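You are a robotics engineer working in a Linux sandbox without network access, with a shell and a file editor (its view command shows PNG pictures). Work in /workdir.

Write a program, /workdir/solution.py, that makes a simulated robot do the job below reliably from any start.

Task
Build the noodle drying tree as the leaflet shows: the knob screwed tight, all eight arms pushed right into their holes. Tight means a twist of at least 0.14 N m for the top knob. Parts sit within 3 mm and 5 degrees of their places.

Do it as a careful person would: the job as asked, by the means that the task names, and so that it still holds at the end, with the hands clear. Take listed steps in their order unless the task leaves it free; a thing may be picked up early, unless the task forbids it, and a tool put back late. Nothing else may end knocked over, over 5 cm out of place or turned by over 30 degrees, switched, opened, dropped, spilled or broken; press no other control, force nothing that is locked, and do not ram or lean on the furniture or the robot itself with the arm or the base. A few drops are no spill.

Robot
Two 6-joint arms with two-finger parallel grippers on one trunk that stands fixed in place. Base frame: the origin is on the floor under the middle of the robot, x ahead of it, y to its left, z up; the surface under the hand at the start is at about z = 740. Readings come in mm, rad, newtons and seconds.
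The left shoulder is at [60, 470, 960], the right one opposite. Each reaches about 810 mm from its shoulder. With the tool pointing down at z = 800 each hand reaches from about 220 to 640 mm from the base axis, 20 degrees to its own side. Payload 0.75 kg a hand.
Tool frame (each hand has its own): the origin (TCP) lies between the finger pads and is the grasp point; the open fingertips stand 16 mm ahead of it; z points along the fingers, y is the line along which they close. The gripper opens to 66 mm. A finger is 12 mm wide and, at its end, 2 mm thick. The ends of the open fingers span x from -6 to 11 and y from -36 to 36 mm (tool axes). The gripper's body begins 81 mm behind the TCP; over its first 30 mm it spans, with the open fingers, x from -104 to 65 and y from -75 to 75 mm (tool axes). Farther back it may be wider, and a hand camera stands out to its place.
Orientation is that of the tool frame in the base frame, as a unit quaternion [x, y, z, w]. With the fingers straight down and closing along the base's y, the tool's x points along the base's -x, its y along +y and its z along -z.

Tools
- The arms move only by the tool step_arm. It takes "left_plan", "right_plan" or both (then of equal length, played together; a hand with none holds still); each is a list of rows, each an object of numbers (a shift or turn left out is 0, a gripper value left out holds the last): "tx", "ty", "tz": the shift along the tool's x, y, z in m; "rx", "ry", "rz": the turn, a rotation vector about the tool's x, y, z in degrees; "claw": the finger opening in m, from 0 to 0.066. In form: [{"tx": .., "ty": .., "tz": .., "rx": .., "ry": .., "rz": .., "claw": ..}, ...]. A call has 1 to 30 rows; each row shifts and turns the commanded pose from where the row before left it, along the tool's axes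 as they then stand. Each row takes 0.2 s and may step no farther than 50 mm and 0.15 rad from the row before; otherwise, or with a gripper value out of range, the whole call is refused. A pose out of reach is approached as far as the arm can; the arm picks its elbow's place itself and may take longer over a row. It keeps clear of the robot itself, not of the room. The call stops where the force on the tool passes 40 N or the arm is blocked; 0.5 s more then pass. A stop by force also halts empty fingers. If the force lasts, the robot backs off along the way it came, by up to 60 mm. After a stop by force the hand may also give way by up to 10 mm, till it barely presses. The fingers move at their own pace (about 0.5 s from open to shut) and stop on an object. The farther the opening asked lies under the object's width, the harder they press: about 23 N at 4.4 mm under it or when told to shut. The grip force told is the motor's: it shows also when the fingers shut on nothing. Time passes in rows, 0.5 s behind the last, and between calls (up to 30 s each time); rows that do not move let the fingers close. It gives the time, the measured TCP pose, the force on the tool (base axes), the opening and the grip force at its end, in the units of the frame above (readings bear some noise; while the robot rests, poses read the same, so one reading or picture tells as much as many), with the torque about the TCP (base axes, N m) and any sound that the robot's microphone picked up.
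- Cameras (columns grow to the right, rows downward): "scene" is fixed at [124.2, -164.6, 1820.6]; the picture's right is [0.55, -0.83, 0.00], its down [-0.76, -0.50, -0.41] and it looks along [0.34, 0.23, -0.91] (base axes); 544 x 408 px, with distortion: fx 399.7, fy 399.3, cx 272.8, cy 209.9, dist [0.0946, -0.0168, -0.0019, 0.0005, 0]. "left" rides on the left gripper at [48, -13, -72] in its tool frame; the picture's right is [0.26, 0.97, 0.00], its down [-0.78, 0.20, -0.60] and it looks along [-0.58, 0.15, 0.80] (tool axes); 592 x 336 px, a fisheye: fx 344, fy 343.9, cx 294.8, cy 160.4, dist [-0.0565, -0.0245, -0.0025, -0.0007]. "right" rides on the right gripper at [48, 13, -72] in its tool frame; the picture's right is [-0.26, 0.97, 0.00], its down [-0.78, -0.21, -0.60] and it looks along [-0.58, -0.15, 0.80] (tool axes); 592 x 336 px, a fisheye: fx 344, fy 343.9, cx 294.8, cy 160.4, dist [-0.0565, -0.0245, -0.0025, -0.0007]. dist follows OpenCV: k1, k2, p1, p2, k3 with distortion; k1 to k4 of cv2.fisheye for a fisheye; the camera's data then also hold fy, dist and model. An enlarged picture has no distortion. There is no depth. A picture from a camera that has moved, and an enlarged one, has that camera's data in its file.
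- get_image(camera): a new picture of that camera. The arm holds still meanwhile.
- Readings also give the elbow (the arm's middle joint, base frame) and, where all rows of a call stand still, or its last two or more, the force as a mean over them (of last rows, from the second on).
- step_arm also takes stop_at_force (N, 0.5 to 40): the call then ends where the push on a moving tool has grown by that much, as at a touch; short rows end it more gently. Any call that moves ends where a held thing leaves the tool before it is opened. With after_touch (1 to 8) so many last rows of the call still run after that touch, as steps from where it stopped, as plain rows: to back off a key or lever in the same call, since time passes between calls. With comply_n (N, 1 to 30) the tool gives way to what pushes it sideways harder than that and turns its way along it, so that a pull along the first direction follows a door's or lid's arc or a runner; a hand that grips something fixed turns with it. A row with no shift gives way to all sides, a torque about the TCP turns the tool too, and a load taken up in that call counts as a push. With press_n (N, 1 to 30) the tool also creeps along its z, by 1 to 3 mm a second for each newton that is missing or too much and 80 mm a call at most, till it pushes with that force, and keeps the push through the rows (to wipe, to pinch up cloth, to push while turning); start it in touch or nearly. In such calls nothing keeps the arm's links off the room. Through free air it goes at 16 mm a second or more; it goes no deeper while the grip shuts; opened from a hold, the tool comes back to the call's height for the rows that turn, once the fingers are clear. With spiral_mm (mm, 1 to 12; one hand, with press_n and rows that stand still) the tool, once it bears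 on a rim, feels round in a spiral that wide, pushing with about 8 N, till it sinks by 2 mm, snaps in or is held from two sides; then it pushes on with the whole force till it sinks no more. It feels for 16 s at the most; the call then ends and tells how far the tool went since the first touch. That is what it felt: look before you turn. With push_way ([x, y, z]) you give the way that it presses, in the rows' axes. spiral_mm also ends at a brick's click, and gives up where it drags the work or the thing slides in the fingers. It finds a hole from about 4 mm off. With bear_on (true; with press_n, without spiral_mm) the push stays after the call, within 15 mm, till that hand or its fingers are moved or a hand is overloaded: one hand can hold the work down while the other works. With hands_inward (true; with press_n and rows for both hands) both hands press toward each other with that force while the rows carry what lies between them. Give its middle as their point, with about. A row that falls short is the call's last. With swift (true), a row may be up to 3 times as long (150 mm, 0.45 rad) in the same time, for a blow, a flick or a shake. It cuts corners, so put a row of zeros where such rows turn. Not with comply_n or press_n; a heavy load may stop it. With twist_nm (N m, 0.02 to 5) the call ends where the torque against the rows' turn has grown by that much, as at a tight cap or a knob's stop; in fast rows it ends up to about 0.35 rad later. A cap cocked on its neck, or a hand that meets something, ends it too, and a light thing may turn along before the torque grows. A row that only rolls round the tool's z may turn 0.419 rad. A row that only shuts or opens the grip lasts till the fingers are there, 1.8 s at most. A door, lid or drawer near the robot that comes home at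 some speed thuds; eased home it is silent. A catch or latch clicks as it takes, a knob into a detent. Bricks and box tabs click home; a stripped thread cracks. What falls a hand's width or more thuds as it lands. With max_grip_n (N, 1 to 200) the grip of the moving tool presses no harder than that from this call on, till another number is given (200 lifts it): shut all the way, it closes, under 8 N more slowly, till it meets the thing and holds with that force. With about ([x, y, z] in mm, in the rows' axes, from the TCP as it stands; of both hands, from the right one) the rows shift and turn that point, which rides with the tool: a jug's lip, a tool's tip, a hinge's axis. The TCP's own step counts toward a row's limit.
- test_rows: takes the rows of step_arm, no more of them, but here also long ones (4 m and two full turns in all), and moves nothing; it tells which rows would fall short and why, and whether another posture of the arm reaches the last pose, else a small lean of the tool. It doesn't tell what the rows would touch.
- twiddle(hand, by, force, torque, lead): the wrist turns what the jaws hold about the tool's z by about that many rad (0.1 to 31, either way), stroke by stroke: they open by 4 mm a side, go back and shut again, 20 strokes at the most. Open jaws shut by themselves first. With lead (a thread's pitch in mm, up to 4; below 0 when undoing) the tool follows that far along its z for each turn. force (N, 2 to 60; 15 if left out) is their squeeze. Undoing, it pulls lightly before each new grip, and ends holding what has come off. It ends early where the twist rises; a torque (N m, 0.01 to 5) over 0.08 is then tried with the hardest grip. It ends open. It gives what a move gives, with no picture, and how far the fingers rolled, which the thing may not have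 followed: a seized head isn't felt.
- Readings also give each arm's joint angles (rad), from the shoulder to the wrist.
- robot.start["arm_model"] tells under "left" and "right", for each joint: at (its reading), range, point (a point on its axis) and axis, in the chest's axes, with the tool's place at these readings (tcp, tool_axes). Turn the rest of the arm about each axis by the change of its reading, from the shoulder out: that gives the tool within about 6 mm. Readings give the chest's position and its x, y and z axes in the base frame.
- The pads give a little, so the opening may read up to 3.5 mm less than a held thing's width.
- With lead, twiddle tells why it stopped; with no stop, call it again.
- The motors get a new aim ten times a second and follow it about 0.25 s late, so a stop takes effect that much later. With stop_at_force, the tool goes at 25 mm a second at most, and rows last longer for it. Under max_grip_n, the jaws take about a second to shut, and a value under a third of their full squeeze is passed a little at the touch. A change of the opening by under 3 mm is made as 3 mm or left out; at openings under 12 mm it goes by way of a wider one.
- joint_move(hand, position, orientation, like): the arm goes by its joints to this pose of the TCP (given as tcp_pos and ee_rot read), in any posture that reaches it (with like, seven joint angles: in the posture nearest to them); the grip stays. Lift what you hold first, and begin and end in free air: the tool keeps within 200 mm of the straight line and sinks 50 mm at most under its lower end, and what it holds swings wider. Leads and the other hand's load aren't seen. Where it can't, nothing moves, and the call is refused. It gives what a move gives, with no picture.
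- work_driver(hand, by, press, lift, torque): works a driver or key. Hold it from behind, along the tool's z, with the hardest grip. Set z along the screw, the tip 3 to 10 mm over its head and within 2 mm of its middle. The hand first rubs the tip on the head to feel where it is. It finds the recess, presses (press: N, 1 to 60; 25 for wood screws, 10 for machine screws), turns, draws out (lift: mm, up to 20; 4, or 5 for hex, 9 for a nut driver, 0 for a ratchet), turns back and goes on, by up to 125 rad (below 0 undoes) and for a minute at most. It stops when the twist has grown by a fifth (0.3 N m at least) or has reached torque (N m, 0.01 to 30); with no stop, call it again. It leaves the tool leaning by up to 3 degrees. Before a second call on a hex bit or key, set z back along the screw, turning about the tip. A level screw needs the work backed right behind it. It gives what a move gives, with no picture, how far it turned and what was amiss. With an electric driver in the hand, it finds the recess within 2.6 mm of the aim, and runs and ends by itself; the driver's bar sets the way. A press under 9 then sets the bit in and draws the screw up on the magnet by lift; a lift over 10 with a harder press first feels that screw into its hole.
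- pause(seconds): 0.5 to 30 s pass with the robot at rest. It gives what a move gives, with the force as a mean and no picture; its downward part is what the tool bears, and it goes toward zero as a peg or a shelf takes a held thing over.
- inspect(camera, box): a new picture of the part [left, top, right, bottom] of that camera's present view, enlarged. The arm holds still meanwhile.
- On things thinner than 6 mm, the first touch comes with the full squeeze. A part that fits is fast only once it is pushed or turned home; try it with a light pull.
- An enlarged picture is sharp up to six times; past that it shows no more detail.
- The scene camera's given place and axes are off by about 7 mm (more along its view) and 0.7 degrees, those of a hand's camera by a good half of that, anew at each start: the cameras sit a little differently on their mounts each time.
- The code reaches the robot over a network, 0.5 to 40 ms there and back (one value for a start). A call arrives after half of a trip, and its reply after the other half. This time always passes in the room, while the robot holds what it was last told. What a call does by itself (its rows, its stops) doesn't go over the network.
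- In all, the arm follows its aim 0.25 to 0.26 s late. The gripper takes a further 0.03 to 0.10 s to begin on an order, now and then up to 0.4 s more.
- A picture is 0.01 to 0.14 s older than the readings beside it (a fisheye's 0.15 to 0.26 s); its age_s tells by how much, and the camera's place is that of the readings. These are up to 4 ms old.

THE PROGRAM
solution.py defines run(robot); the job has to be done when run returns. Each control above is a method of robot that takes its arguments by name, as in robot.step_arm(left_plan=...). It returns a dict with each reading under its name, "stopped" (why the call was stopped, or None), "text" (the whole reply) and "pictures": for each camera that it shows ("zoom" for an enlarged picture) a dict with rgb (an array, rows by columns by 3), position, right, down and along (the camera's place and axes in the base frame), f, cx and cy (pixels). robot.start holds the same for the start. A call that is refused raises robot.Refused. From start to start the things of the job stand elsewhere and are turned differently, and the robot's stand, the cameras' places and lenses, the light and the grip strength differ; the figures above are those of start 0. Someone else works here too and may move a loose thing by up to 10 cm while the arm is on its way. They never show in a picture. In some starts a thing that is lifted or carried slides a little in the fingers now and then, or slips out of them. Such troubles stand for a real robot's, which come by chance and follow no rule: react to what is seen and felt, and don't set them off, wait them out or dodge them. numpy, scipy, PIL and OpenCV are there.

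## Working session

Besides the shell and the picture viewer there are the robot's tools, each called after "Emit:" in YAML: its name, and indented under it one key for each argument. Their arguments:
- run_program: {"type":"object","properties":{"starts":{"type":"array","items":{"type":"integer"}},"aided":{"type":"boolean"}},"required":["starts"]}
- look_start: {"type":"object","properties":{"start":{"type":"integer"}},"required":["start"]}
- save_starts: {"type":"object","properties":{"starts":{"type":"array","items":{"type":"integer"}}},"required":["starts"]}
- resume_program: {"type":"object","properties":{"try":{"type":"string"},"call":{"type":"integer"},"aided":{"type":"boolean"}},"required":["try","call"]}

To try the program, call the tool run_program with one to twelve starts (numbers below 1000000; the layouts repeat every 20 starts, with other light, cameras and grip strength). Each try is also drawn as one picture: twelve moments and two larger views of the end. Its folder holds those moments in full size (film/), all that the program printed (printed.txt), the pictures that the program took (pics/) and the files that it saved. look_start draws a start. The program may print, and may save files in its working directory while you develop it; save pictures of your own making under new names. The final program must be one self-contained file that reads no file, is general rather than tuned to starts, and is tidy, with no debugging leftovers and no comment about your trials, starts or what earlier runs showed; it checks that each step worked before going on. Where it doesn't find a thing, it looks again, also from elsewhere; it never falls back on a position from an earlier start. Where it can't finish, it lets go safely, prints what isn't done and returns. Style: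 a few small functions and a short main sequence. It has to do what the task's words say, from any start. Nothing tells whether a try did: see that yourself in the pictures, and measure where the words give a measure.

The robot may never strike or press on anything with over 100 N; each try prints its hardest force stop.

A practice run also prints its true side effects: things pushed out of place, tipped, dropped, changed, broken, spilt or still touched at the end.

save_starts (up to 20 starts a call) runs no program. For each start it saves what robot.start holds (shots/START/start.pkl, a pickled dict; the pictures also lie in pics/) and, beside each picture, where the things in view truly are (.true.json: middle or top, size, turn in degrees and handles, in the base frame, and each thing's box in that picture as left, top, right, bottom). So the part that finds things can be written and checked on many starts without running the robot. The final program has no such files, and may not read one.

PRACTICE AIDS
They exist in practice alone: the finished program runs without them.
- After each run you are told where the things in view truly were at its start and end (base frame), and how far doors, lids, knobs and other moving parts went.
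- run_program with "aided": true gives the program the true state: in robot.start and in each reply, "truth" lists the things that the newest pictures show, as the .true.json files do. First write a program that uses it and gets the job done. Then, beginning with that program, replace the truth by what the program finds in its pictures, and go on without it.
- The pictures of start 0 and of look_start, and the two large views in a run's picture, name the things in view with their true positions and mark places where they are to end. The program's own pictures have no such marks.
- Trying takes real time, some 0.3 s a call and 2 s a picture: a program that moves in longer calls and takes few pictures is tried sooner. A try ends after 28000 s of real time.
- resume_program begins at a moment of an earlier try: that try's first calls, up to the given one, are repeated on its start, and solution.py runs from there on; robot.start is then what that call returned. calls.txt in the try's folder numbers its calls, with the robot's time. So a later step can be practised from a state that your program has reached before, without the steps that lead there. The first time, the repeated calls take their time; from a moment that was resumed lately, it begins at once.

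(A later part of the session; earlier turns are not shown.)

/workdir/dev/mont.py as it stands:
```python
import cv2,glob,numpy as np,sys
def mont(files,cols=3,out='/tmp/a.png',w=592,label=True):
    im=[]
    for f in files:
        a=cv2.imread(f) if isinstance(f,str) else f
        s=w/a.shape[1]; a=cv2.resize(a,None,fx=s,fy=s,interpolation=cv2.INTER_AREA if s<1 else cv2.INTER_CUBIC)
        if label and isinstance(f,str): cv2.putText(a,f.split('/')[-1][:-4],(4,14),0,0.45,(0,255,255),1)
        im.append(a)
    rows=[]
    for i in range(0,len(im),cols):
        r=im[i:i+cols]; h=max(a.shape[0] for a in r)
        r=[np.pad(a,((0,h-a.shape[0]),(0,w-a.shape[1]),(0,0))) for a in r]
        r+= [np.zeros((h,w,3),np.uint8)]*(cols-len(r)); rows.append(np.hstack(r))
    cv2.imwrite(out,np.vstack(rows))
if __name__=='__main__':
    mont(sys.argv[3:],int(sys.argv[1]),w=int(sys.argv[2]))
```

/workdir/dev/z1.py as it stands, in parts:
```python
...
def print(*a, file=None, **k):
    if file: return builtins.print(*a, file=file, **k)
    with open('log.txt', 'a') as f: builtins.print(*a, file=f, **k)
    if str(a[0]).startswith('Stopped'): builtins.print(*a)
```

```bash
cd /workdir; ls -d runs/05* runs/06[0-4]*; for r in 052 053; do echo == $r; cut -c1-210 runs/${r}_start28/log.txt | head -70; done
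```

```text
runs/050_start22
runs/050_start23
runs/050_start25
runs/050_start26
runs/050_start28
runs/050_start29
runs/050_start30
runs/050_start31
runs/051_start28
runs/052_start28
runs/053_start28
runs/054_start28
runs/055_start28
runs/056_start28
runs/057_start28
runs/058_start28
runs/059_start28
runs/060_start28
runs/061_start28
runs/062_start28
runs/063_start28
runs/064_start28
== 052
       fit locate dowel 0.87 d [-0.55  0.31  0.05] [-0.   -0.03  0.39]
[1339 t2419 c1] locate dowel [ 514.68 -476.39  761.29] z[ 0.99 -0.11  0.  ] yaw 83.9  | TRUE dowel [506.0, -475.0, 762.0] y-6.0 t0 [758.0, 767.0]
[1339 t2419 c2] take dowel right lean 75 h 17 open 25 at [ 514.68 -476.39  761.29]
       fit take dowel 0.74 d [ 2.57 -0.84  0.37] [-0.01 -0.12  0.04]
     gap 7.8 miss [-0.7   0.   -0.35] [-0.06 -0.64  0.14]
       fit sight base 0.75 d [0.51 0.5  0.38] [-0.   -0.   -0.19] | dowel 0.86 d [-1.87 -1.47  1.54] [ 0.13 -0.16  0.12]
       fit height_seen base 0.68 d [-0.09 -0.14  0.  ] [ 0.  0. -0.] | dowel 0.80 d [-0.15  0.16 -0.15] [-0.03  0.04  0.08]
[1376 t2480 c4]   height 9.5 off [-0.42 -0.3 ] tilt [0.16 0.25] TRUE h 9.4 dz 0.0 hub [369.0, -76.0, 948.0] y87.0 dowel y42.0 t0
       fit height_seen base 0.68 d [0.03 0.09 0.  ] [0. 0. 0.] | dowel 0.77 d [-0.04  0.05 -0.05] [ 0.04 -0.05  0.  ]
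[1379 t2484 c5]   height 1.5 off [-1.05  0.34] tilt [0.18 0.43] TRUE h 0.9 dz 1.0 hub [369.0, -75.0, 948.0] y86.0 dowel y42.0 t0
       fit height_seen base 0.64 d [ 0.02 -0.13  0.  ] [ 0. -0.  0.] | dowel 0.73 d [-0.04  0.01  0.01] [ 0.03 -0.04 -0.24]
[1382 t2487 c5]   height -0.4 off [ 0.11 -0.83] tilt [0.59 0.91] TRUE h -0.5 dz 1.0 hub [370.0, -73.0, 948.0] y86.0 dowel y41.0 t1
burst held
  None -138 h-0.5 z948 943/952 y41 t0 |  -48 h 0.9 z944 935/954 y-48 t18 |   42 h 0.1 z944 934/954 y-137 t108 |  132 h 0.1 z945 935/954 y132 t36 || red h 948 935/960 y87 t1 short 916 896/936 y-107 t1 thick 964 
  None -138 h-0.5 z948 943/952 y41 t0 |  -48 h 0.9 z944 935/954 y-48 t18 |   42 h 0.1 z944 934/954 y-137 t108 |  132 h 0.1 z945 935/954 y132 t36 || red h 948 935/960 y87 t1 short 916 896/936 y-107 t1 thick 964 
  None -138 h-0.5 z948 943/952 y41 t0 |  -48 h 0.9 z944 935/954 y-48 t18 |   42 h 0.1 z944 934/954 y-137 t108 |  132 h 0.1 z945 935/954 y132 t36 || red h 948 935/960 y87 t1 short 916 896/936 y-107 t1 thick 964 
  None -138 h-0.5 z948 943/952 y41 t0 |  -48 h 0.9 z944 935/954 y-48 t18 |   42 h 0.1 z944 934/954 y-137 t108 |  132 h 0.1 z945 935/954 y132 t36 || red h 948 935/960 y87 t1 short 916 896/936 y-107 t1 thick 964 
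  None -138 h-0.5 z948 943/952 y41 t0 |  -48 h 0.9 z944 935/954 y-48 t18 |   42 h 0.1 z944 934/954 y-137 t108 |  132 h 0.1 z945 935/954 y132 t36 || red h 948 935/960 y87 t1 short 916 896/936 y-107 t1 thick 964 
  None -138 h-0.5 z948 943/952 y41 t0 |  -48 h 0.9 z944 935/954 y-48 t18 |   42 h 0.1 z944 934/954 y-137 t108 |  132 h 0.1 z945 935/954 y132 t36 || red h 948 935/960 y87 t1 short 916 896/936 y-107 t1 thick 964 
  None -138 h-0.5 z948 943/952 y41 t0 |  -48 h 0.9 z944 935/954 y-48 t18 |   42 h 0.1 z944 934/954 y-137 t108 |  132 h 0.1 z945 935/954 y132 t36 || red h 948 935/960 y87 t1 short 916 896/936 y-107 t1 thick 964 
  None -138 h-0.5 z948 943/952 y41 t0 |  -48 h 0.9 z944 935/954 y-48 t18 |   42 h 0.1 z944 934/954 y-137 t108 |  132 h 0.1 z945 935/954 y132 t36 || red h 948 935/960 y87 t1 short 916 896/936 y-107 t1 thick 964 
burst relaxed
  None -138 h-0.5 z948 943/953 y41 t0 |  -48 h 0.9 z945 935/954 y-48 t18 |   43 h-0.6 z944 934/954 y-137 t108 |  132 h 0.1 z945 935/954 y132 t36 || red h 948 935/960 y87 t1 short 916 896/936 y-107 t1 thick 964 
  None -138 h-0.5 z948 943/953 y41 t0 |  -48 h 0.9 z945 935/954 y-48 t18 |   43 h-0.6 z944 934/954 y-137 t108 |  132 h 0.1 z945 935/954 y132 t35 || red h 948 935/960 y87 t1 short 916 896/936 y-107 t1 thick 964 
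  None -138 h-0.5 z948 943/953 y41 t0 |  -48 h 0.9 z945 935/954 y-48 t18 |   43 h-0.6 z944 934/954 y-137 t108 |  132 h 0.1 z945 935/954 y132 t35 || red h 948 935/960 y87 t1 short 916 896/936 y-107 t1 thick 964 
burst open
  None -137 h 0.8 z945 938/953 y43 t3 |  -49 h 2.4 z945 935/954 y-50 t26 |   43 h-0.6 z945 937/954 y-137 t107 |  134 h 2.2 z945 936/955 y134 t36 || red h 948 936/960 y87 t0 short 916 896/936 y-107 t0 thick 965 
  None -137 h 0.8 z945 937/953 y43 t3 |  -49 h 2.4 z947 941/954 y-50 t27 |   43 h-0.6 z946 937/954 y-137 t108 |  134 h 2.2 z944 934/955 y134 t37 || red h 948 936/960 y87 t0 short 916 896/936 y-107 t0 thick 965 
  None -137 h 0.8 z945 936/953 y43 t3 |  -49 h 2.4 z944 934/954 y-50 t26 |   43 h-0.6 z946 938/954 y-137 t109 |  134 h 2.2 z945 935/955 y134 t36 || red h 948 936/960 y87 t0 short 916 896/936 y-107 t0 thick 964 
  None -137 h 0.8 z946 940/953 y43 t1 |  -49 h 3.0 z945 935/954 y-50 t28 |   43 h-0.6 z946 937/954 y-137 t109 |  134 h 2.2 z944 935/954 y134 t36 || red h 948 936/960 y87 t0 short 916 896/936 y-107 t0 thick 964 
  None -137 h 0.8 z945 938/953 y43 t3 |  -49 h 3.0 z947 940/954 y-50 t28 |   43 h-0.6 z946 937/954 y-137 t109 |  134 h 2.2 z947 940/954 y134 t36 || red h 948 936/960 y87 t0 short 916 896/936 y-107 t0 thick 964 
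  None -137 h 0.8 z946 939/953 y43 t2 |  -49 h 3.8 z945 936/954 y-50 t28 |   43 h-0.6 z946 938/954 y-137 t109 |  134 h 2.2 z945 936/955 y134 t36 || red h 948 936/960 y87 t0 short 916 896/936 y-107 t0 thick 964 
  None -137 h 0.8 z945 937/953 y43 t3 |  -50 h 3.1 z949 942/956 y-50 t27 |   43 h-0.6 z946 937/954 y-137 t108 |  134 h 2.2 z947 941/954 y134 t36 || red h 948 936/960 y87 t0 short 916 896/936 y-107 t0 thick 964 
  None -137 h 0.8 z947 941/952 y43 t1 |  -50 h 3.1 z945 936/955 y-50 t28 |   43 h-0.6 z946 938/954 y-137 t109 |  134 h 2.2 z944 934/955 y134 t36 || red h 948 936/960 y87 t0 short 916 896/936 y-107 t0 thick 965 
  None -137 h 0.8 z947 942/952 y43 t1 |  -49 h 3.8 z946 939/954 y-50 t28 |   43 h-0.6 z946 937/954 y-137 t109 |  134 h 2.2 z945 936/955 y134 t36 || red h 948 936/960 y87 t0 short 916 896/936 y-107 t0 thick 964 
  None -137 h 0.8 z945 937/953 y43 t3 |  -49 h 3.8 z945 935/954 y-50 t28 |   43 h-0.6 z946 937/954 y-137 t109 |  134 h 2.2 z945 935/955 y134 t37 || red h 948 936/960 y87 t0 short 916 896/936 y-107 t0 thick 964 
  None -137 h 0.8 z946 939/953 y43 t2 |  -49 h 3.8 z946 939/954 y-50 t28 |   43 h-0.6 z945 937/954 y-137 t108 |  134 h 2.2 z948 941/954 y134 t36 || red h 948 936/960 y87 t0 short 916 896/936 y-107 t0 thick 964 
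  None -137 h 0.8 z946 940/953 y43 t2 |  -49 h 3.8 z946 937/954 y-50 t27 |   43 h-0.6 z945 937/954 y-137 t108 |  134 h 2.9 z946 938/955 y134 t36 || red h 948 936/960 y87 t0 short 916 896/936 y-107 t0 thick 964 
  None -137 h 0.8 z945 937/953 y43 t3 |  -49 h 3.8 z946 937/954 y-50 t25 |   43 h-0.6 z946 937/954 y-137 t108 |  133 h 2.9 z946 939/954 y134 t36 || red h 948 936/960 y87 t0 short 916 896/936 y-107 t0 thick 964 
  None -137 h 0.8 z946 939/953 y43 t2 |  -49 h 5.2 z947 940/954 y-50 t23 |   43 h-0.6 z946 937/954 y-137 t107 |  133 h 2.9 z947 939/954 y134 t36 || red h 948 936/960 y87 t0 short 916 896/936 y-107 t0 thick 964 
  None -137 h 0.8 z945 938/953 y43 t2 |  -49 h 5.2 z950 942/958 y-50 t21 |   43 h-0.6 z946 939/954 y-137 t108 |  133 h 2.9 z948 941/954 y134 t36 || red h 948 936/960 y87 t0 short 916 896/936 y-107 t0 thick 964 
  None -137 h 1.5 z946 939/953 y43 t2 |  -49 h 5.2 z944 934/954 y-50 t19 |   43 h-0.6 z947 939/954 y-137 t108 |  134 h 3.6 z944 933/955 y134 t36 || red h 948 936/960 y87 t0 short 916 896/936 y-107 t0 thick 965 
  None -137 h 1.5 z946 939/953 y43 t2 |  -49 h 5.2 z945 936/954 y-50 t19 |   43 h-0.6 z946 937/954 y-137 t108 |  134 h 3.6 z947 939/954 y134 t37 || red h 948 936/960 y87 t0 short 916 896/936 y-107 t0 thick 964 
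  None -137 h 2.2 z945 938/953 y43 t3 |  -49 h 5.2 z943 933/954 y-50 t19 |   43 h-0.6 z946 938/954 y-137 t108 |  134 h 3.6 z945 936/955 y134 t36 || red h 948 936/960 y87 t0 short 916 896/936 y-107 t0 thick 964 
  None -137 h 2.2 z946 940/953 y43 t2 |  -49 h 5.2 z945 935/954 y-49 t18 |   43 h-0.6 z946 937/954 y-137 t108 |  134 h 3.6 z948 941/954 y134 t37 || red h 948 936/960 y87 t0 short 916 896/936 y-107 t0 thick 964 
  None -137 h 2.2 z945 936/953 y43 t4 |  -49 h 5.9 z943 931/954 y-49 t19 |   43 h-0.6 z945 937/954 y-137 t108 |  134 h 3.6 z945 935/955 y134 t36 || red h 948 936/960 y87 t0 short 916 896/936 y-107 t0 thick 964 
  None -137 h 2.2 z947 940/953 y43 t2 |  -49 h 6.6 z944 935/954 y-49 t19 |   43 h-0.6 z946 939/954 y-137 t106 |  134 h 4.3 z944 933/955 y135 t37 || red h 948 936/960 y87 t0 short 916 896/936 y-107 t0 thick 964 
  None -138 h 1.5 z945 936/953 y43 t5 |  -49 h 5.9 z942 930/954 y-49 t19 |   43 h-0.6 z946 937/954 y-138 t106 |  134 h 4.3 z944 934/955 y134 t37 || red h 948 936/960 y87 t0 short 916 896/936 y-107 t0 thick 964 
  None -137 h 2.2 z947 941/953 y43 t3 |  -49 h 6.6 z943 933/954 y-49 t19 |   43 h-0.6 z945 937/954 y-138 t106 |  134 h 4.3 z946 938/955 y135 t36 || red h 948 936/960 y87 t0 short 916 896/936 y-107 t0 thick 965 
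  None -137 h 2.2 z946 939/953 y43 t2 |  -49 h 6.6 z943 932/954 y-49 t17 |   43 h-0.6 z945 937/954 y-138 t107 |  134 h 4.3 z947 939/954 y135 t35 || red h 948 936/960 y87 t0 short 916 896/936 y-107 t0 thick 964 
  None -137 h 2.2 z945 936/953 y43 t3 |  -49 h 6.6 z943 932/954 y-49 t17 |   43 h-0.6 z945 937/954 y-138 t107 |  134 h 4.3 z946 937/954 y135 t36 || red h 948 936/960 y87 t0 short 916 896/936 y-107 t0 thick 964 
  None -137 h 2.2 z947 940/953 y43 t4 |  -49 h 6.6 z943 932/954 y-49 t20 |   43 h-0.6 z946 938/954 y-138 t106 |  134 h 4.3 z946 938/955 y135 t36 || red h 948 936/960 y87 t0 short 916 896/936 y-107 t0 thick 965 
  None -137 h 2.2 z945 936/953 y43 t5 |  -49 h 6.6 z942 930/954 y-49 t20 |   43 h-0.6 z946 937/954 y-138 t106 |  134 h 4.3 z944 933/955 y135 t36 || red h 948 936/960 y87 t0 short 916 896/936 y-107 t0 thick 964 
  None -137 h 2.2 z946 939/953 y44 t2 |  -49 h 7.3 z944 934/954 y-49 t17 |   43 h-0.6 z945 937/954 y-138 t107 |  134 h 4.3 z944 934/955 y135 t36 || red h 948 936/960 y87 t0 short 916 896/936 y-107 t0 thick 965 
  None -137 h 2.9 z944 936/953 y44 t3 |  -49 h 8.7 z946 938/954 y-49 t19 |   43 h-0.6 z946 938/954 y-138 t106 |  134 h 4.3 z945 935/955 y135 t36 || red h 948 936/960 y87 t0 short 916 896/936 y-107 t0 thick 964 
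  None -137 h 2.2 z947 942/953 y44 t1 |  -49 h 8.7 z941 928/954 y-49 t20 |   43 h-0.6 z946 937/954 y-138 t108 |  134 h 4.3 z944 934/955 y135 t37 || red h 948 936/960 y87 t0 short 916 896/936 y-107 t0 thick 965 
  None -137 h 2.9 z944 936/953 y43 t3 |  -49 h 8.7 z941 927/954 y-49 t19 |   43 h-0.6 z945 937/954 y-138 t108 |  134 h 4.3 z944 933/955 y135 t37 || red h 948 936/960 y87 t0 short 916 896/936 y-107 t0 thick 964 
  None -138 h 3.0 z945 937/953 y43 t3 |  -48 h 9.4 z944 934/954 y-49 t15 |   43 h-0.6 z946 937/954 y-138 t108 |  135 h 5.0 z947 941/954 y135 t38 || red h 948 936/960 y87 t0 short 916 896/936 y-107 t0 thick 964 
  None -138 h 3.0 z944 936/953 y43 t3 |  -48 h 9.4 z939 925/954 y-49 t16 |   43 h-0.6 z946 937/954 y-138 t108 |  135 h 5.0 z944 932/955 y136 t38 || red h 948 936/960 y87 t0 short 916 896/936 y-107 t0 thick 965 
  None -138 h 3.0 z944 935/953 y43 t4 |  -49 h10.1 z937 921/954 y-49 t20 |   43 h-0.6 z945 937/954 y-137 t108 |  135 h 5.0 z944 933/955 y136 t38 || red h 948 936/960 y87 t0 short 916 896/936 y-107 t0 thick 964 
  None -138 h 3.0 z947 941/953 y43 t2 |  -48 h11.5 z944 935/954 y-48 t19 |   43 h-0.6 z946 937/954 y-138 t109 |  135 h 5.7 z946 938/954 y136 t30 || red h 948 936/960 y87 t0 short 916 896/936 y-107 t0 thick 964 
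  None -138 h 3.0 z944 935/953 y43 t4 |  -48 h12.2 z938 922/954 y-48 t20 |   43 h-0.6 z945 937/954 y-138 t109 |  135 h 5.7 z944 933/955 y136 t30 || red h 948 936/960 y87 t0 short 916 896/936 y-107 t0 thick 964 
  None -137 h 3.6 z945 938/953 y43 t3 |  -48 h10.8 z926 897/954 y-48 t27 |   43 h-0.6 z946 938/954 y-137 t111 |  135 h 5.7 z945 937/954 y136 t33 || red h 948 936/960 y87 t0 short 916 896/936 y-107 t0 thick 964 
  None -137 h 3.6 z944 935/953 y43 t4 |   43 h-0.6 z946 938/954 y-138 t111 |  135 h 6.4 z943 931/955 y136 t36 || red h 948 936/960 y87 t0 short 916 896/936 y-107 t0 thick 964 960/969 y123 t0
  None -137 h 3.6 z945 937/953 y43 t3 |   43 h-0.6 z946 938/954 y-138 t112 |  135 h 6.4 z943 932/955 y136 t36 || red h 948 936/960 y87 t0 short 916 896/936 y-107 t0 thick 965 960/969 y123 t0
  None -138 h 3.0 z947 941/953 y43 t4 |   43 h 0.1 z946 937/954 y-137 t113 |  135 h 6.4 z945 935/955 y136 t36 || red h 948 936/960 y87 t0 short 916 896/936 y-107 t0 thick 965 960/969 y123 t0
burst later
  None -137 h 3.6 z944 934/953 y43 t4 |   44 h-0.7 z946 938/954 y-137 t113 |  135 h 6.4 z942 929/955 y136 t37 || red h 948 936/960 y87 t1 short 916 896/936 y-107 t0 thick 965 960/969 y123 t1
  None -137 h 3.6 z944 934/953 y43 t4 |   43 h 0.1 z946 938/955 y-137 t121 |  135 h 7.1 z942 929/955 y136 t37 || red h 948 936/960 y88 t0 short 916 896/936 y-107 t0 thick 965 960/969 y123 t0
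  None -136 h 3.6 z944 936/953 y44 t3 |   43 h 0.1 z946 937/955 y-137 t128 |  134 h 9.9 z941 926/955 y135 t37 || red h 948 936/960 y88 t0 short 916 896/936 y-107 t0 thick 965 960/969 y123 t0
== 053
       fit locate dowel 0.87 d [-0.45  0.01  0.03] [-0.   -0.01  0.39]
[1339 t2419 c1] locate dowel [ 514.78 -476.69  761.28] z[ 0.99 -0.11  0.  ] yaw 83.9  | TRUE dowel [506.0, -475.0, 762.0] y-6.0 t0 [758.0, 767.0]
[1339 t2419 c2] take dowel right lean 75 h 17 open 25 at [ 514.78 -476.69  761.28]
       fit take dowel 0.74 d [ 2.73 -0.79  0.38] [-0.01 -0.13  0.03]
     gap 7.8 miss [-0.53  0.   -1.06] [-0.18 -0.65  0.03]
       fit sight base 0.77 d [0.78 0.64 0.26] [-0.  0. -0.] | dowel 0.87 d [-1.82 -1.63  0.1 ] [-0.88  0.95  0.08]
  entered  -137 h15.7 z949 944/954 t0 |  -48 h 1.5 z945 936/954 t17 |   43 h-0.6 z944 933/954 t108 |  133 h-0.6 z945 935/955 t35 || hub [370.0, -74.0, 948.0] 935/961 y88 t1
  entered  -137 h15.7 z949 944/954 t0 |  -48 h 1.5 z945 936/954 t17 |   43 h-0.6 z944 933/954 t108 |  133 h-0.6 z945 935/955 t35 || hub [370.0, -74.0, 948.0] 935/961 y88 t1
       fit height_seen base 0.62 d [-0.01 -0.15  0.  ] [-0.  0. -0.] | dowel 0.78 d [-0.12  0.12 -0.11] [ 0.08 -0.09 -0.15]
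[1380 t2486 c4]   height 8.6 off [-1.89 -0.75] tilt [0.28 0.25] TRUE h 7.9 dz 2.0 hub [369.0, -75.0, 948.0] y88.0 dowel y43.0 t1
       fit height_seen base 0.58 d [-0.1  -0.02  0.  ] [-0.  0.  0.] | dowel 0.78 d [ 0.17 -0.15  0.14] [ 0.09 -0.09  0.04]
[1383 t2490 c5]   height 1.2 off [-1.73 -0.04] tilt [0.42 0.31] TRUE h 1.5 dz 2.0 hub [370.0, -75.0, 948.0] y88.0 dowel y43.0 t1
       fit height_seen base 0.61 d [ 0.12 -0.01  0.  ] [-0.  0.  0.] | dowel 0.78 d [-0.17  0.16 -0.17] [-0.17  0.19  0.26]
[1386 t2494 c5]   height -0.6 off [-0.83  0.16] tilt [0.7  0.64] TRUE h -0.6 dz 1.0 hub [371.0, -74.0, 948.0] y88.0 dowel y43.0 t1
  pushed   -137 h-0.6 z948 943/953 t1 |  -47 h 0.1 z944 935/954 t18 |   44 h 0.0 z945 935/954 t108 |  134 h 0.8 z945 935/954 t36 || hub [370.0, -76.0, 948.0] 936/960 y88 t0
  pushed   -137 h-0.6 z948 943/953 t1 |  -47 h 0.1 z944 935/954 t18 |   44 h 0.0 z945 935/954 t108 |  134 h 0.8 z945 935/954 t36 || hub [370.0, -76.0, 948.0] 936/960 y88 t0
  pushed   -137 h-0.6 z948 943/953 t1 |  -47 h 0.1 z944 935/954 t18 |   44 h 0.0 z945 935/954 t108 |  134 h 0.8 z945 935/954 t36 || hub [370.0, -76.0, 948.0] 936/960 y88 t0
       fit height_seen base 0.67 d [0.06 0.12 0.  ] [-0.  0.  0.] | dowel 0.79 d [-0.07  0.04 -0.02] [-0.06  0.07 -0.08]
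[1389 t2497 c5]   height -0.1 off [-0.05 -0.26] tilt [0.25 0.15] TRUE h -1.3 dz 0.0 hub [369.0, -76.0, 948.0] y88.0 dowel y43.0 t1
  neutral  -137 h 0.1 z949 944/954 t0 |  -47 h 2.9 z945 936/954 t17 |   44 h-0.7 z943 932/954 t108 |  134 h 0.8 z945 934/955 t35 || hub [369.0, -75.0, 948.0] 935/961 y88 t2
       fit height_seen base 0.59 d [-0.16 -0.05  0.  ] [-0.  0.  0.] | dowel 0.77 d [ 0.2  -0.19  0.19] [ 0.23 -0.25 -0.27]
[1393 t2501 c6]   height 0.6 off [-0.78 -0.51] tilt [0.35 0.29] TRUE h 0.1 dz 1.0 hub [369.0, -75.0, 948.0] y88.0 dowel y43.0 t0
  neutral  -136 h 0.8 z949 944/953 t0 |  -47 h 2.2 z945 935/954 t18 |   44 h-0.7 z945 936/954 t108 |  134 h 0.8 z945 934/955 t36 || hub [369.0, -75.0, 948.0] 936/960 y88 t0
grip 4.4 8.6
  weak     -136 h 2.2 z948 944/953 t0 |  -47 h 2.2 z944 935/954 t18 |   43 h 0.1 z945 936/954 t108 |  133 h 1.5 z945 934/955 t36 || hub [369.0, -75.0, 948.0] 936/960 y88 t0
  weak     -136 h 2.2 z948 944/953 t0 |  -47 h 2.2 z944 935/954 t18 |   43 h 0.1 z945 936/954 t108 |  133 h 1.5 z945 934/955 t36 || hub [369.0, -75.0, 948.0] 936/960 y88 t0
  lower    -136 h-0.7 z945 938/953 t3 |  -47 h 4.3 z944 933/954 t19 |   43 h 0.1 z946 937/954 t108 |  133 h 4.3 z944 934/955 t36 || hub [369.0, -76.0, 948.0] 936/960 y88 t0
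miss [ 0.84 -1.43  0.18] [-1.02  0.84 -0.19]
  lower    -136 h 0.8 z944 936/953 t3 |  -47 h 3.6 z943 932/954 t20 |   44 h-0.7 z947 939/955 t107 |  134 h 3.6 z945 935/955 t37 || hub [369.0, -77.0, 948.0] 935/961 y88 t1
  lower    -136 h 0.8 z944 936/953 t3 |  -47 h 3.6 z943 932/954 t20 |   44 h-0.7 z947 939/955 t107 |  134 h 3.6 z945 935/955 t37 || hub [369.0, -77.0, 948.0] 935/961 y88 t1
  open     -136 h 0.0 z945 937/954 t11 |  -47 h 5.0 z944 933/954 t18 |   43 h 0.1 z945 936/954 t108 |  133 h 4.3 z944 932/955 t36 || hub [369.0, -75.0, 948.0] 936/960 y88 t0
  open     -136 h 0.0 z945 937/954 t11 |  -47 h 5.0 z944 933/954 t18 |   43 h 0.1 z945 936/954 t108 |  133 h 4.3 z944 932/955 t36 || hub [369.0, -75.0, 948.0] 936/960 y88 t0
  open     -136 h 0.0 z945 937/954 t11 |  -47 h 5.0 z944 933/954 t18 |   43 h 0.1 z945 936/954 t108 |  133 h 4.3 z944 932/955 t36 || hub [369.0, -75.0, 948.0] 936/960 y88 t0
  open     -136 h 0.0 z945 937/954 t11 |  -47 h 5.0 z944 933/954 t18 |   43 h 0.1 z945 936/954 t108 |  133 h 4.3 z944 932/955 t36 || hub [369.0, -75.0, 948.0] 936/960 y88 t0
  open     -136 h 0.0 z945 937/954 t11 |  -47 h 5.0 z944 933/954 t18 |   43 h 0.1 z945 936/954 t108 |  133 h 4.3 z944 932/955 t36 || hub [369.0, -75.0, 948.0] 936/960 y88 t0
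  open     -136 h 0.0 z945 937/954 t11 |  -47 h 5.0 z944 933/954 t18 |   43 h 0.1 z945 936/954 t108 |  133 h 4.3 z944 932/955 t36 || hub [369.0, -75.0, 948.0] 936/960 y88 t0
  later    -136 h 0.0 z945 937/954 t11 |  -47 h 5.0 z944 933/954 t18 |   43 h 0.1 z945 936/954 t108 |  133 h 4.3 z944 932/955 t36 || hub [369.0, -75.0, 948.0] 936/960 y88 t0
  later    -136 h 0.0 z945 937/954 t11 |  -47 h 5.0 z944 933/954 t18 |   43 h 0.1 z945 936/954 t108 |  133 h 4.3 z944 932/955 t36 || hub [369.0, -75.0, 948.0] 936/960 y88 t0
  later    -136 h 0.0 z945 937/954 t11 |  -47 h 5.0 z944 933/954 t18 |   43 h 0.1 z945 936/954 t108 |  133 h 4.3 z944 932/955 t36 || hub [369.0, -75.0, 948.0] 936/960 y88 t0
  later    -136 h 0.0 z945 937/954 t11 |  -47 h 5.0 z944 933/954 t18 |   43 h 0.1 z945 936/954 t108 |  133 h 4.3 z944 932/955 t36 || hub [369.0, -75.0, 948.0] 936/960 y88 t0
  away     -136 h 0.0 z945 937/954 t11 |  -47 h 5.0 z944 933/954 t18 |   43 h 0.1 z945 936/954 t108 |  133 h 4.3 z944 932/955 t36 || hub [369.0, -75.0, 948.0] 936/960 y88 t0
  away     -136 h 0.0 z945 937/954 t11 |  -47 h 5.0 z944 933/954 t18 |   43 h 0.1 z945 936/954 t108 |  133 h 4.3 z944 932/955 t36 || hub [369.0, -75.0, 948.0] 936/960 y88 t0
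Stopped: enough. Not done: arm, last check of the arms.
```

```bash
cd /workdir; python3 dev/mont.py 2 700 runs/065_start34/dbg/1385_0_steadying.jpg runs/065_start34/dbg/1418_0_see_in_hub.jpg runs/065_start34/dbg/1418_1_see_in_hub.jpg runs/065_start34/dbg/1425_0_locate_base.jpg
```

```text
(no output)
```

View /tmp/a.png

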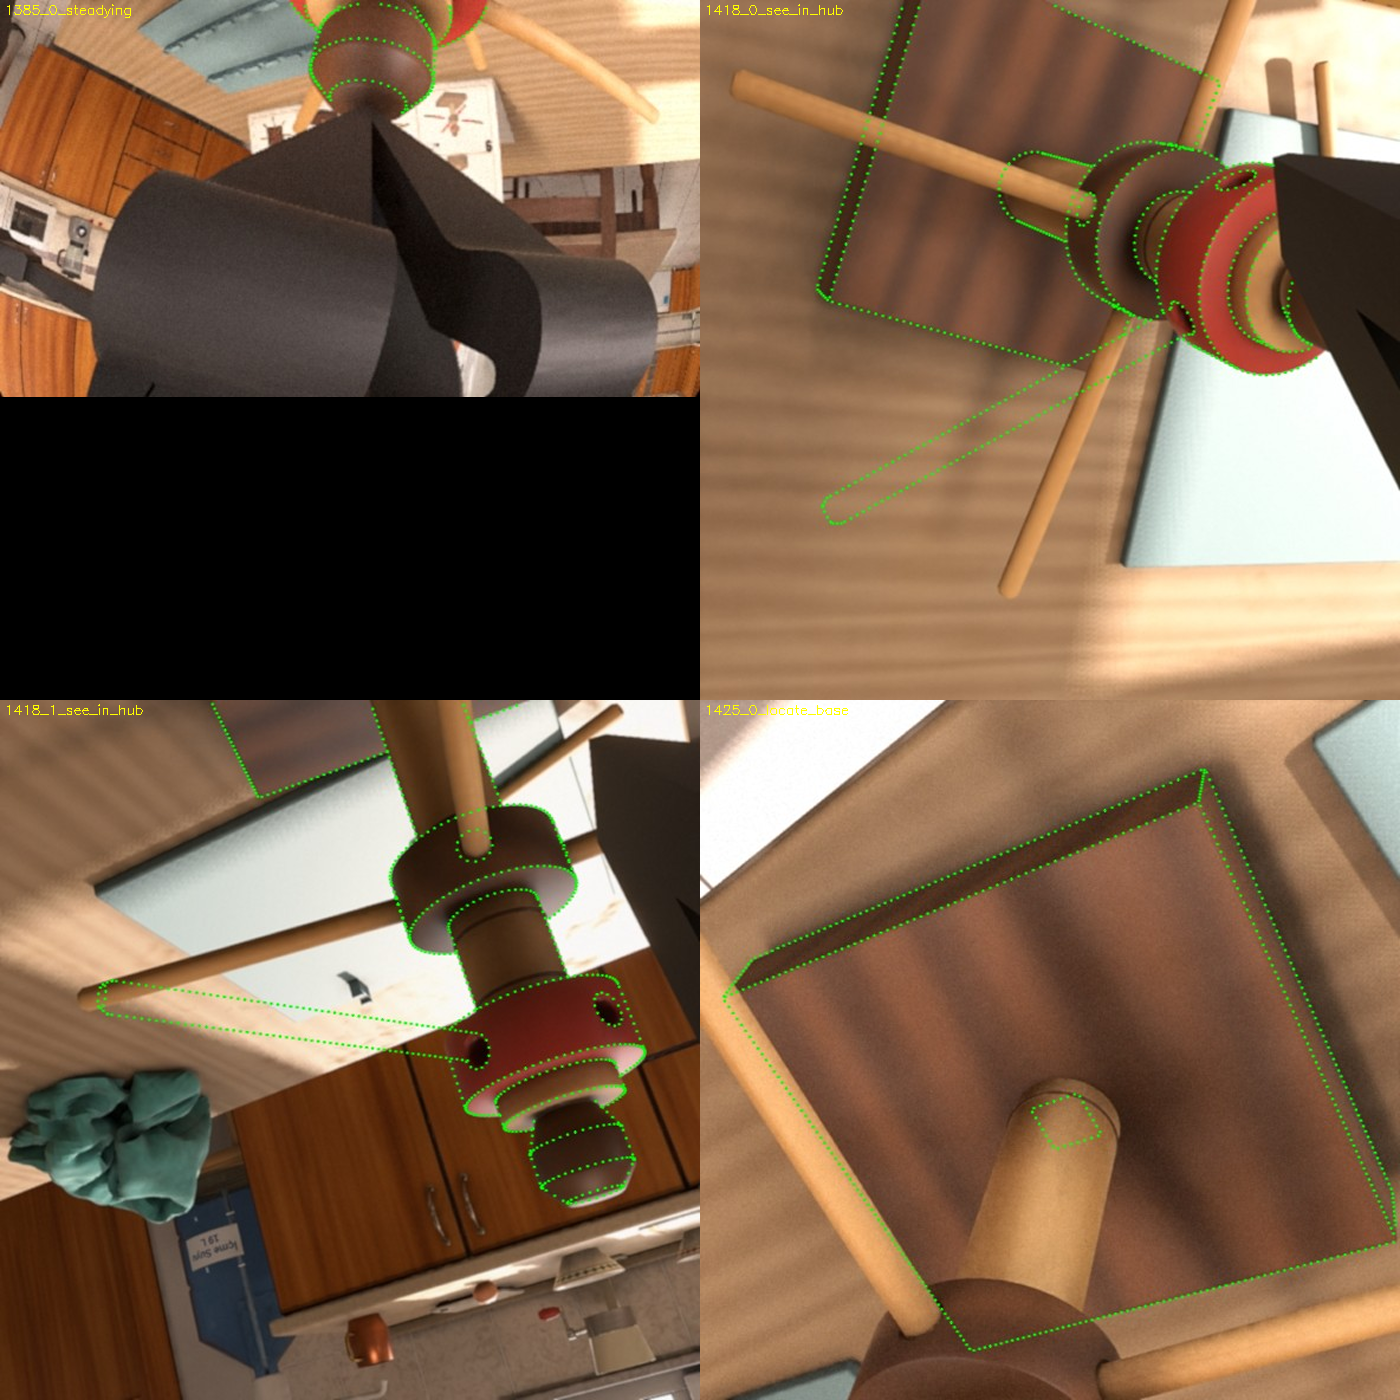

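```bash
cd /workdir; python3 - <<'E'
import glob,re,collections,numpy as np
for f in sorted(glob.glob('runs/065*/log.txt')):
    o=[]; last=''
    for l in open(f):
        m=re.search(r'seated dowel (\w+) \[\s*(\S+)\s+(\S+)\s+(\S+?)\s*\] TRUE h (\S+).*ALL (.*)',l)
        if m: o.append(f'{float(m[4]):.1f}/{float(m[5]):.1f}'+('!' if m[1]=='False' else '')); last=m[6]
        if 'CHECKPOINT 17 ' in l: o.append('||')
    print(f.split('/')[1][-2:],' '.join(o)); print('      ',last)
E
```

```text
21 1.1/-0.5 -0.2/-0.4 1.2/0.5 0.2/-0.4 0.4/0.8 0.4/-0.7 0.2/-0.2 0.7/0.1 || 0.8/0.1 0.5/0.8 1.0/-0.2 0.8/1.0 0.2/-0.4 -0.3/0.5 -0.6/-0.5 1.0/-0.4
       d-173:-0.4 d-84:-0.5 d7:-0.4 d96:0.5 r-127:0.8 r-36:1.0 r55:-0.2 r146:0.1
24 0.8/0.1 0.8/0.3 0.1/-0.5 0.4/-0.1 0.2/-0.3 1.6/1.0 0.6/0.3 2.3/1.9! 1.4/0.6 || 1.4/0.6 0.8/0.5 1.9/0.9 0.9/0.3 0.7/-0.1 0.5/-0.1 0.8/-0.1 0.5/-1.0
       d-156:-0.1 d-66:-0.1 d24:-1.0 d114:-0.1 r-109:0.5 r-21:0.3 r70:0.9 r159:0.6
27 1.4/0.0 0.7/0.8 0.1/0.4 0.3/-0.4 1.2/1.0 0.3/0.0 1.4/-0.4 0.6/0.6 || 0.6/0.6 1.7/0.0 0.6/0.4 1.6/0.9 0.3/-0.7 0.4/0.1 0.7/0.1 1.4/0.2
       d-124:0.1 d-37:0.2 d56:0.1 d146:-0.7 r-169:0.6 r-80:0.4 r8:0.9 r99:0.0
32 1.8/1.2 0.9/-1.0 0.8/0.2 0.4/-0.7 2.3/0.3! 0.8/-0.6 1.0/0.4 0.2/2.2 0.6/-0.5 || 0.6/-0.5 0.6/3.1 3.0/1.6! 1.1/-0.5 3.0/2.5! 0.1/-0.1 0.6/0.0 0.9/0.0 0.9/-0.7 2.0/1.0! 0.5/-0.4 0.8/-0.1 1.1/2.2 1.7/0.4 0.1/-0.6 0.7/0.0 0.9/0.0 0.9/-0.7 0.5/-0.4
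       d-164:0.0 d-74:-0.7 d17:-0.4 d106:0.0 r-120:2.2 r-28:-0.6 r61:0.4 r152:-0.1
33 0.1/0.2 0.4/-0.5 0.7/0.5 1.1/-0.4 0.5/-0.4 1.4/0.3 1.2/-0.4 2.3/1.6! 0.7/-0.4 || 0.7/-0.4 1.1/1.1 3.5/1.5! 8.4/6.6! 0.6/0.2
       d-177:0.2 d-86:-0.8 d4:-0.8 d95:0.3 r49:0.2
34 -0.1/-0.3 0.5/0.7 1.2/0.6 0.4/0.2 0.4/-0.2 0.6/0.1 0.3/1.5 0.3/0.1 || 0.3/0.1 -0.1/0.9 2.0/0.9!
       d-101:0.6 d-11:-0.4 d79:-0.4 d168:-0.2 r-146:0.1 r-56:0.9 r32:0.7 r124:0.9
35 0.7/-0.4 0.1/-0.6 -0.0/-0.6 0.4/-0.6 -0.1/-1.1 0.6/0.0 0.7/0.9 0.5/-0.1 || 0.5/-0.1 0.8/0.0 0.9/0.2 0.7/0.9 0.4/0.4 0.0/0.2 0.2/-0.2 0.5/-0.4
       d-127:0.2 d-36:-0.4 d55:-0.2 d144:0.4 r-172:-0.1 r-80:0.2 r8:0.9 r99:0.0
36 -0.1/-0.6 0.3/0.0 0.3/0.2 1.6/1.0 0.3/0.0 0.7/-0.3 0.7/-0.5 1.2/0.4 || 1.2/0.4 0.7/-0.5 0.7/0.6 0.9/0.7 0.9/1.6 0.3/0.2 0.3/-0.4 0.1/-0.4
       d-127:0.2 d-36:-0.4 d54:-0.4 d143:1.6 r-174:0.4 r-83:0.6 r8:0.7 r96:-0.5
37 1.2/1.2 0.9/1.3 1.0/0.1 3.9/3.1! 0.6/0.1 -0.0/-0.5 0.4/-0.5 0.2/-0.4 0.7/0.9 || 0.7/0.9 0.2/-0.9 0.4/0.3 0.5/-0.3 1.4/1.2 1.5/0.3 1.3/1.3 1.7/2.2
       d-177:1.2 d-85:1.3 d4:2.2 d95:0.3 r-129:-0.9 r-40:-0.3 r50:0.3 r138:0.9
38 -0.3/-0.4 0.2/0.2 0.4/-0.7 0.5/-0.2 0.1/0.0 0.4/-0.7 0.3/0.2 0.2/0.5 || 0.2/0.5 0.4/0.0 0.5/-0.7 0.2/-1.0 0.6/-0.2 0.6/-0.7 0.5/0.2 -0.3/-0.7
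       d-122:-0.7 d-32:-0.7 d58:0.2 d147:-0.2 r-166:0.5 r-76:-0.7 r13:-1.0 r103:0.0
39 0.8/-0.6 0.8/-0.6 -1.0/0.1 1.1/-0.5 0.4/-0.3 0.5/-0.1 0.7/2.2 1.1/-0.1 || 1.1/-0.1 0.8/1.4 1.6/0.9 0.5/0.1 1.5/0.1 1.4/-0.3 1.0/-0.3 1.0/-0.5
       d-112:-0.3 d-23:-0.5 d68:-0.3 d158:0.1 r-156:-0.1 r-67:0.9 r22:0.1 r113:1.4
43 0.9/-0.2 1.0/-0.2 0.4/-0.2 0.8/-0.2 0.5/-0.2 0.8/0.2 0.8/-0.2 1.0/-0.7 || 1.0/-0.7 0.5/0.2 0.6/0.2 1.5/0.4 0.5/-0.4 0.5/-0.4 0.8/-0.4 0.7/0.8
       d-101:-0.4 d-12:0.8 d79:-0.4 d169:-0.4 r-148:-0.7 r-58:0.2 r33:0.4 r122:0.2
```

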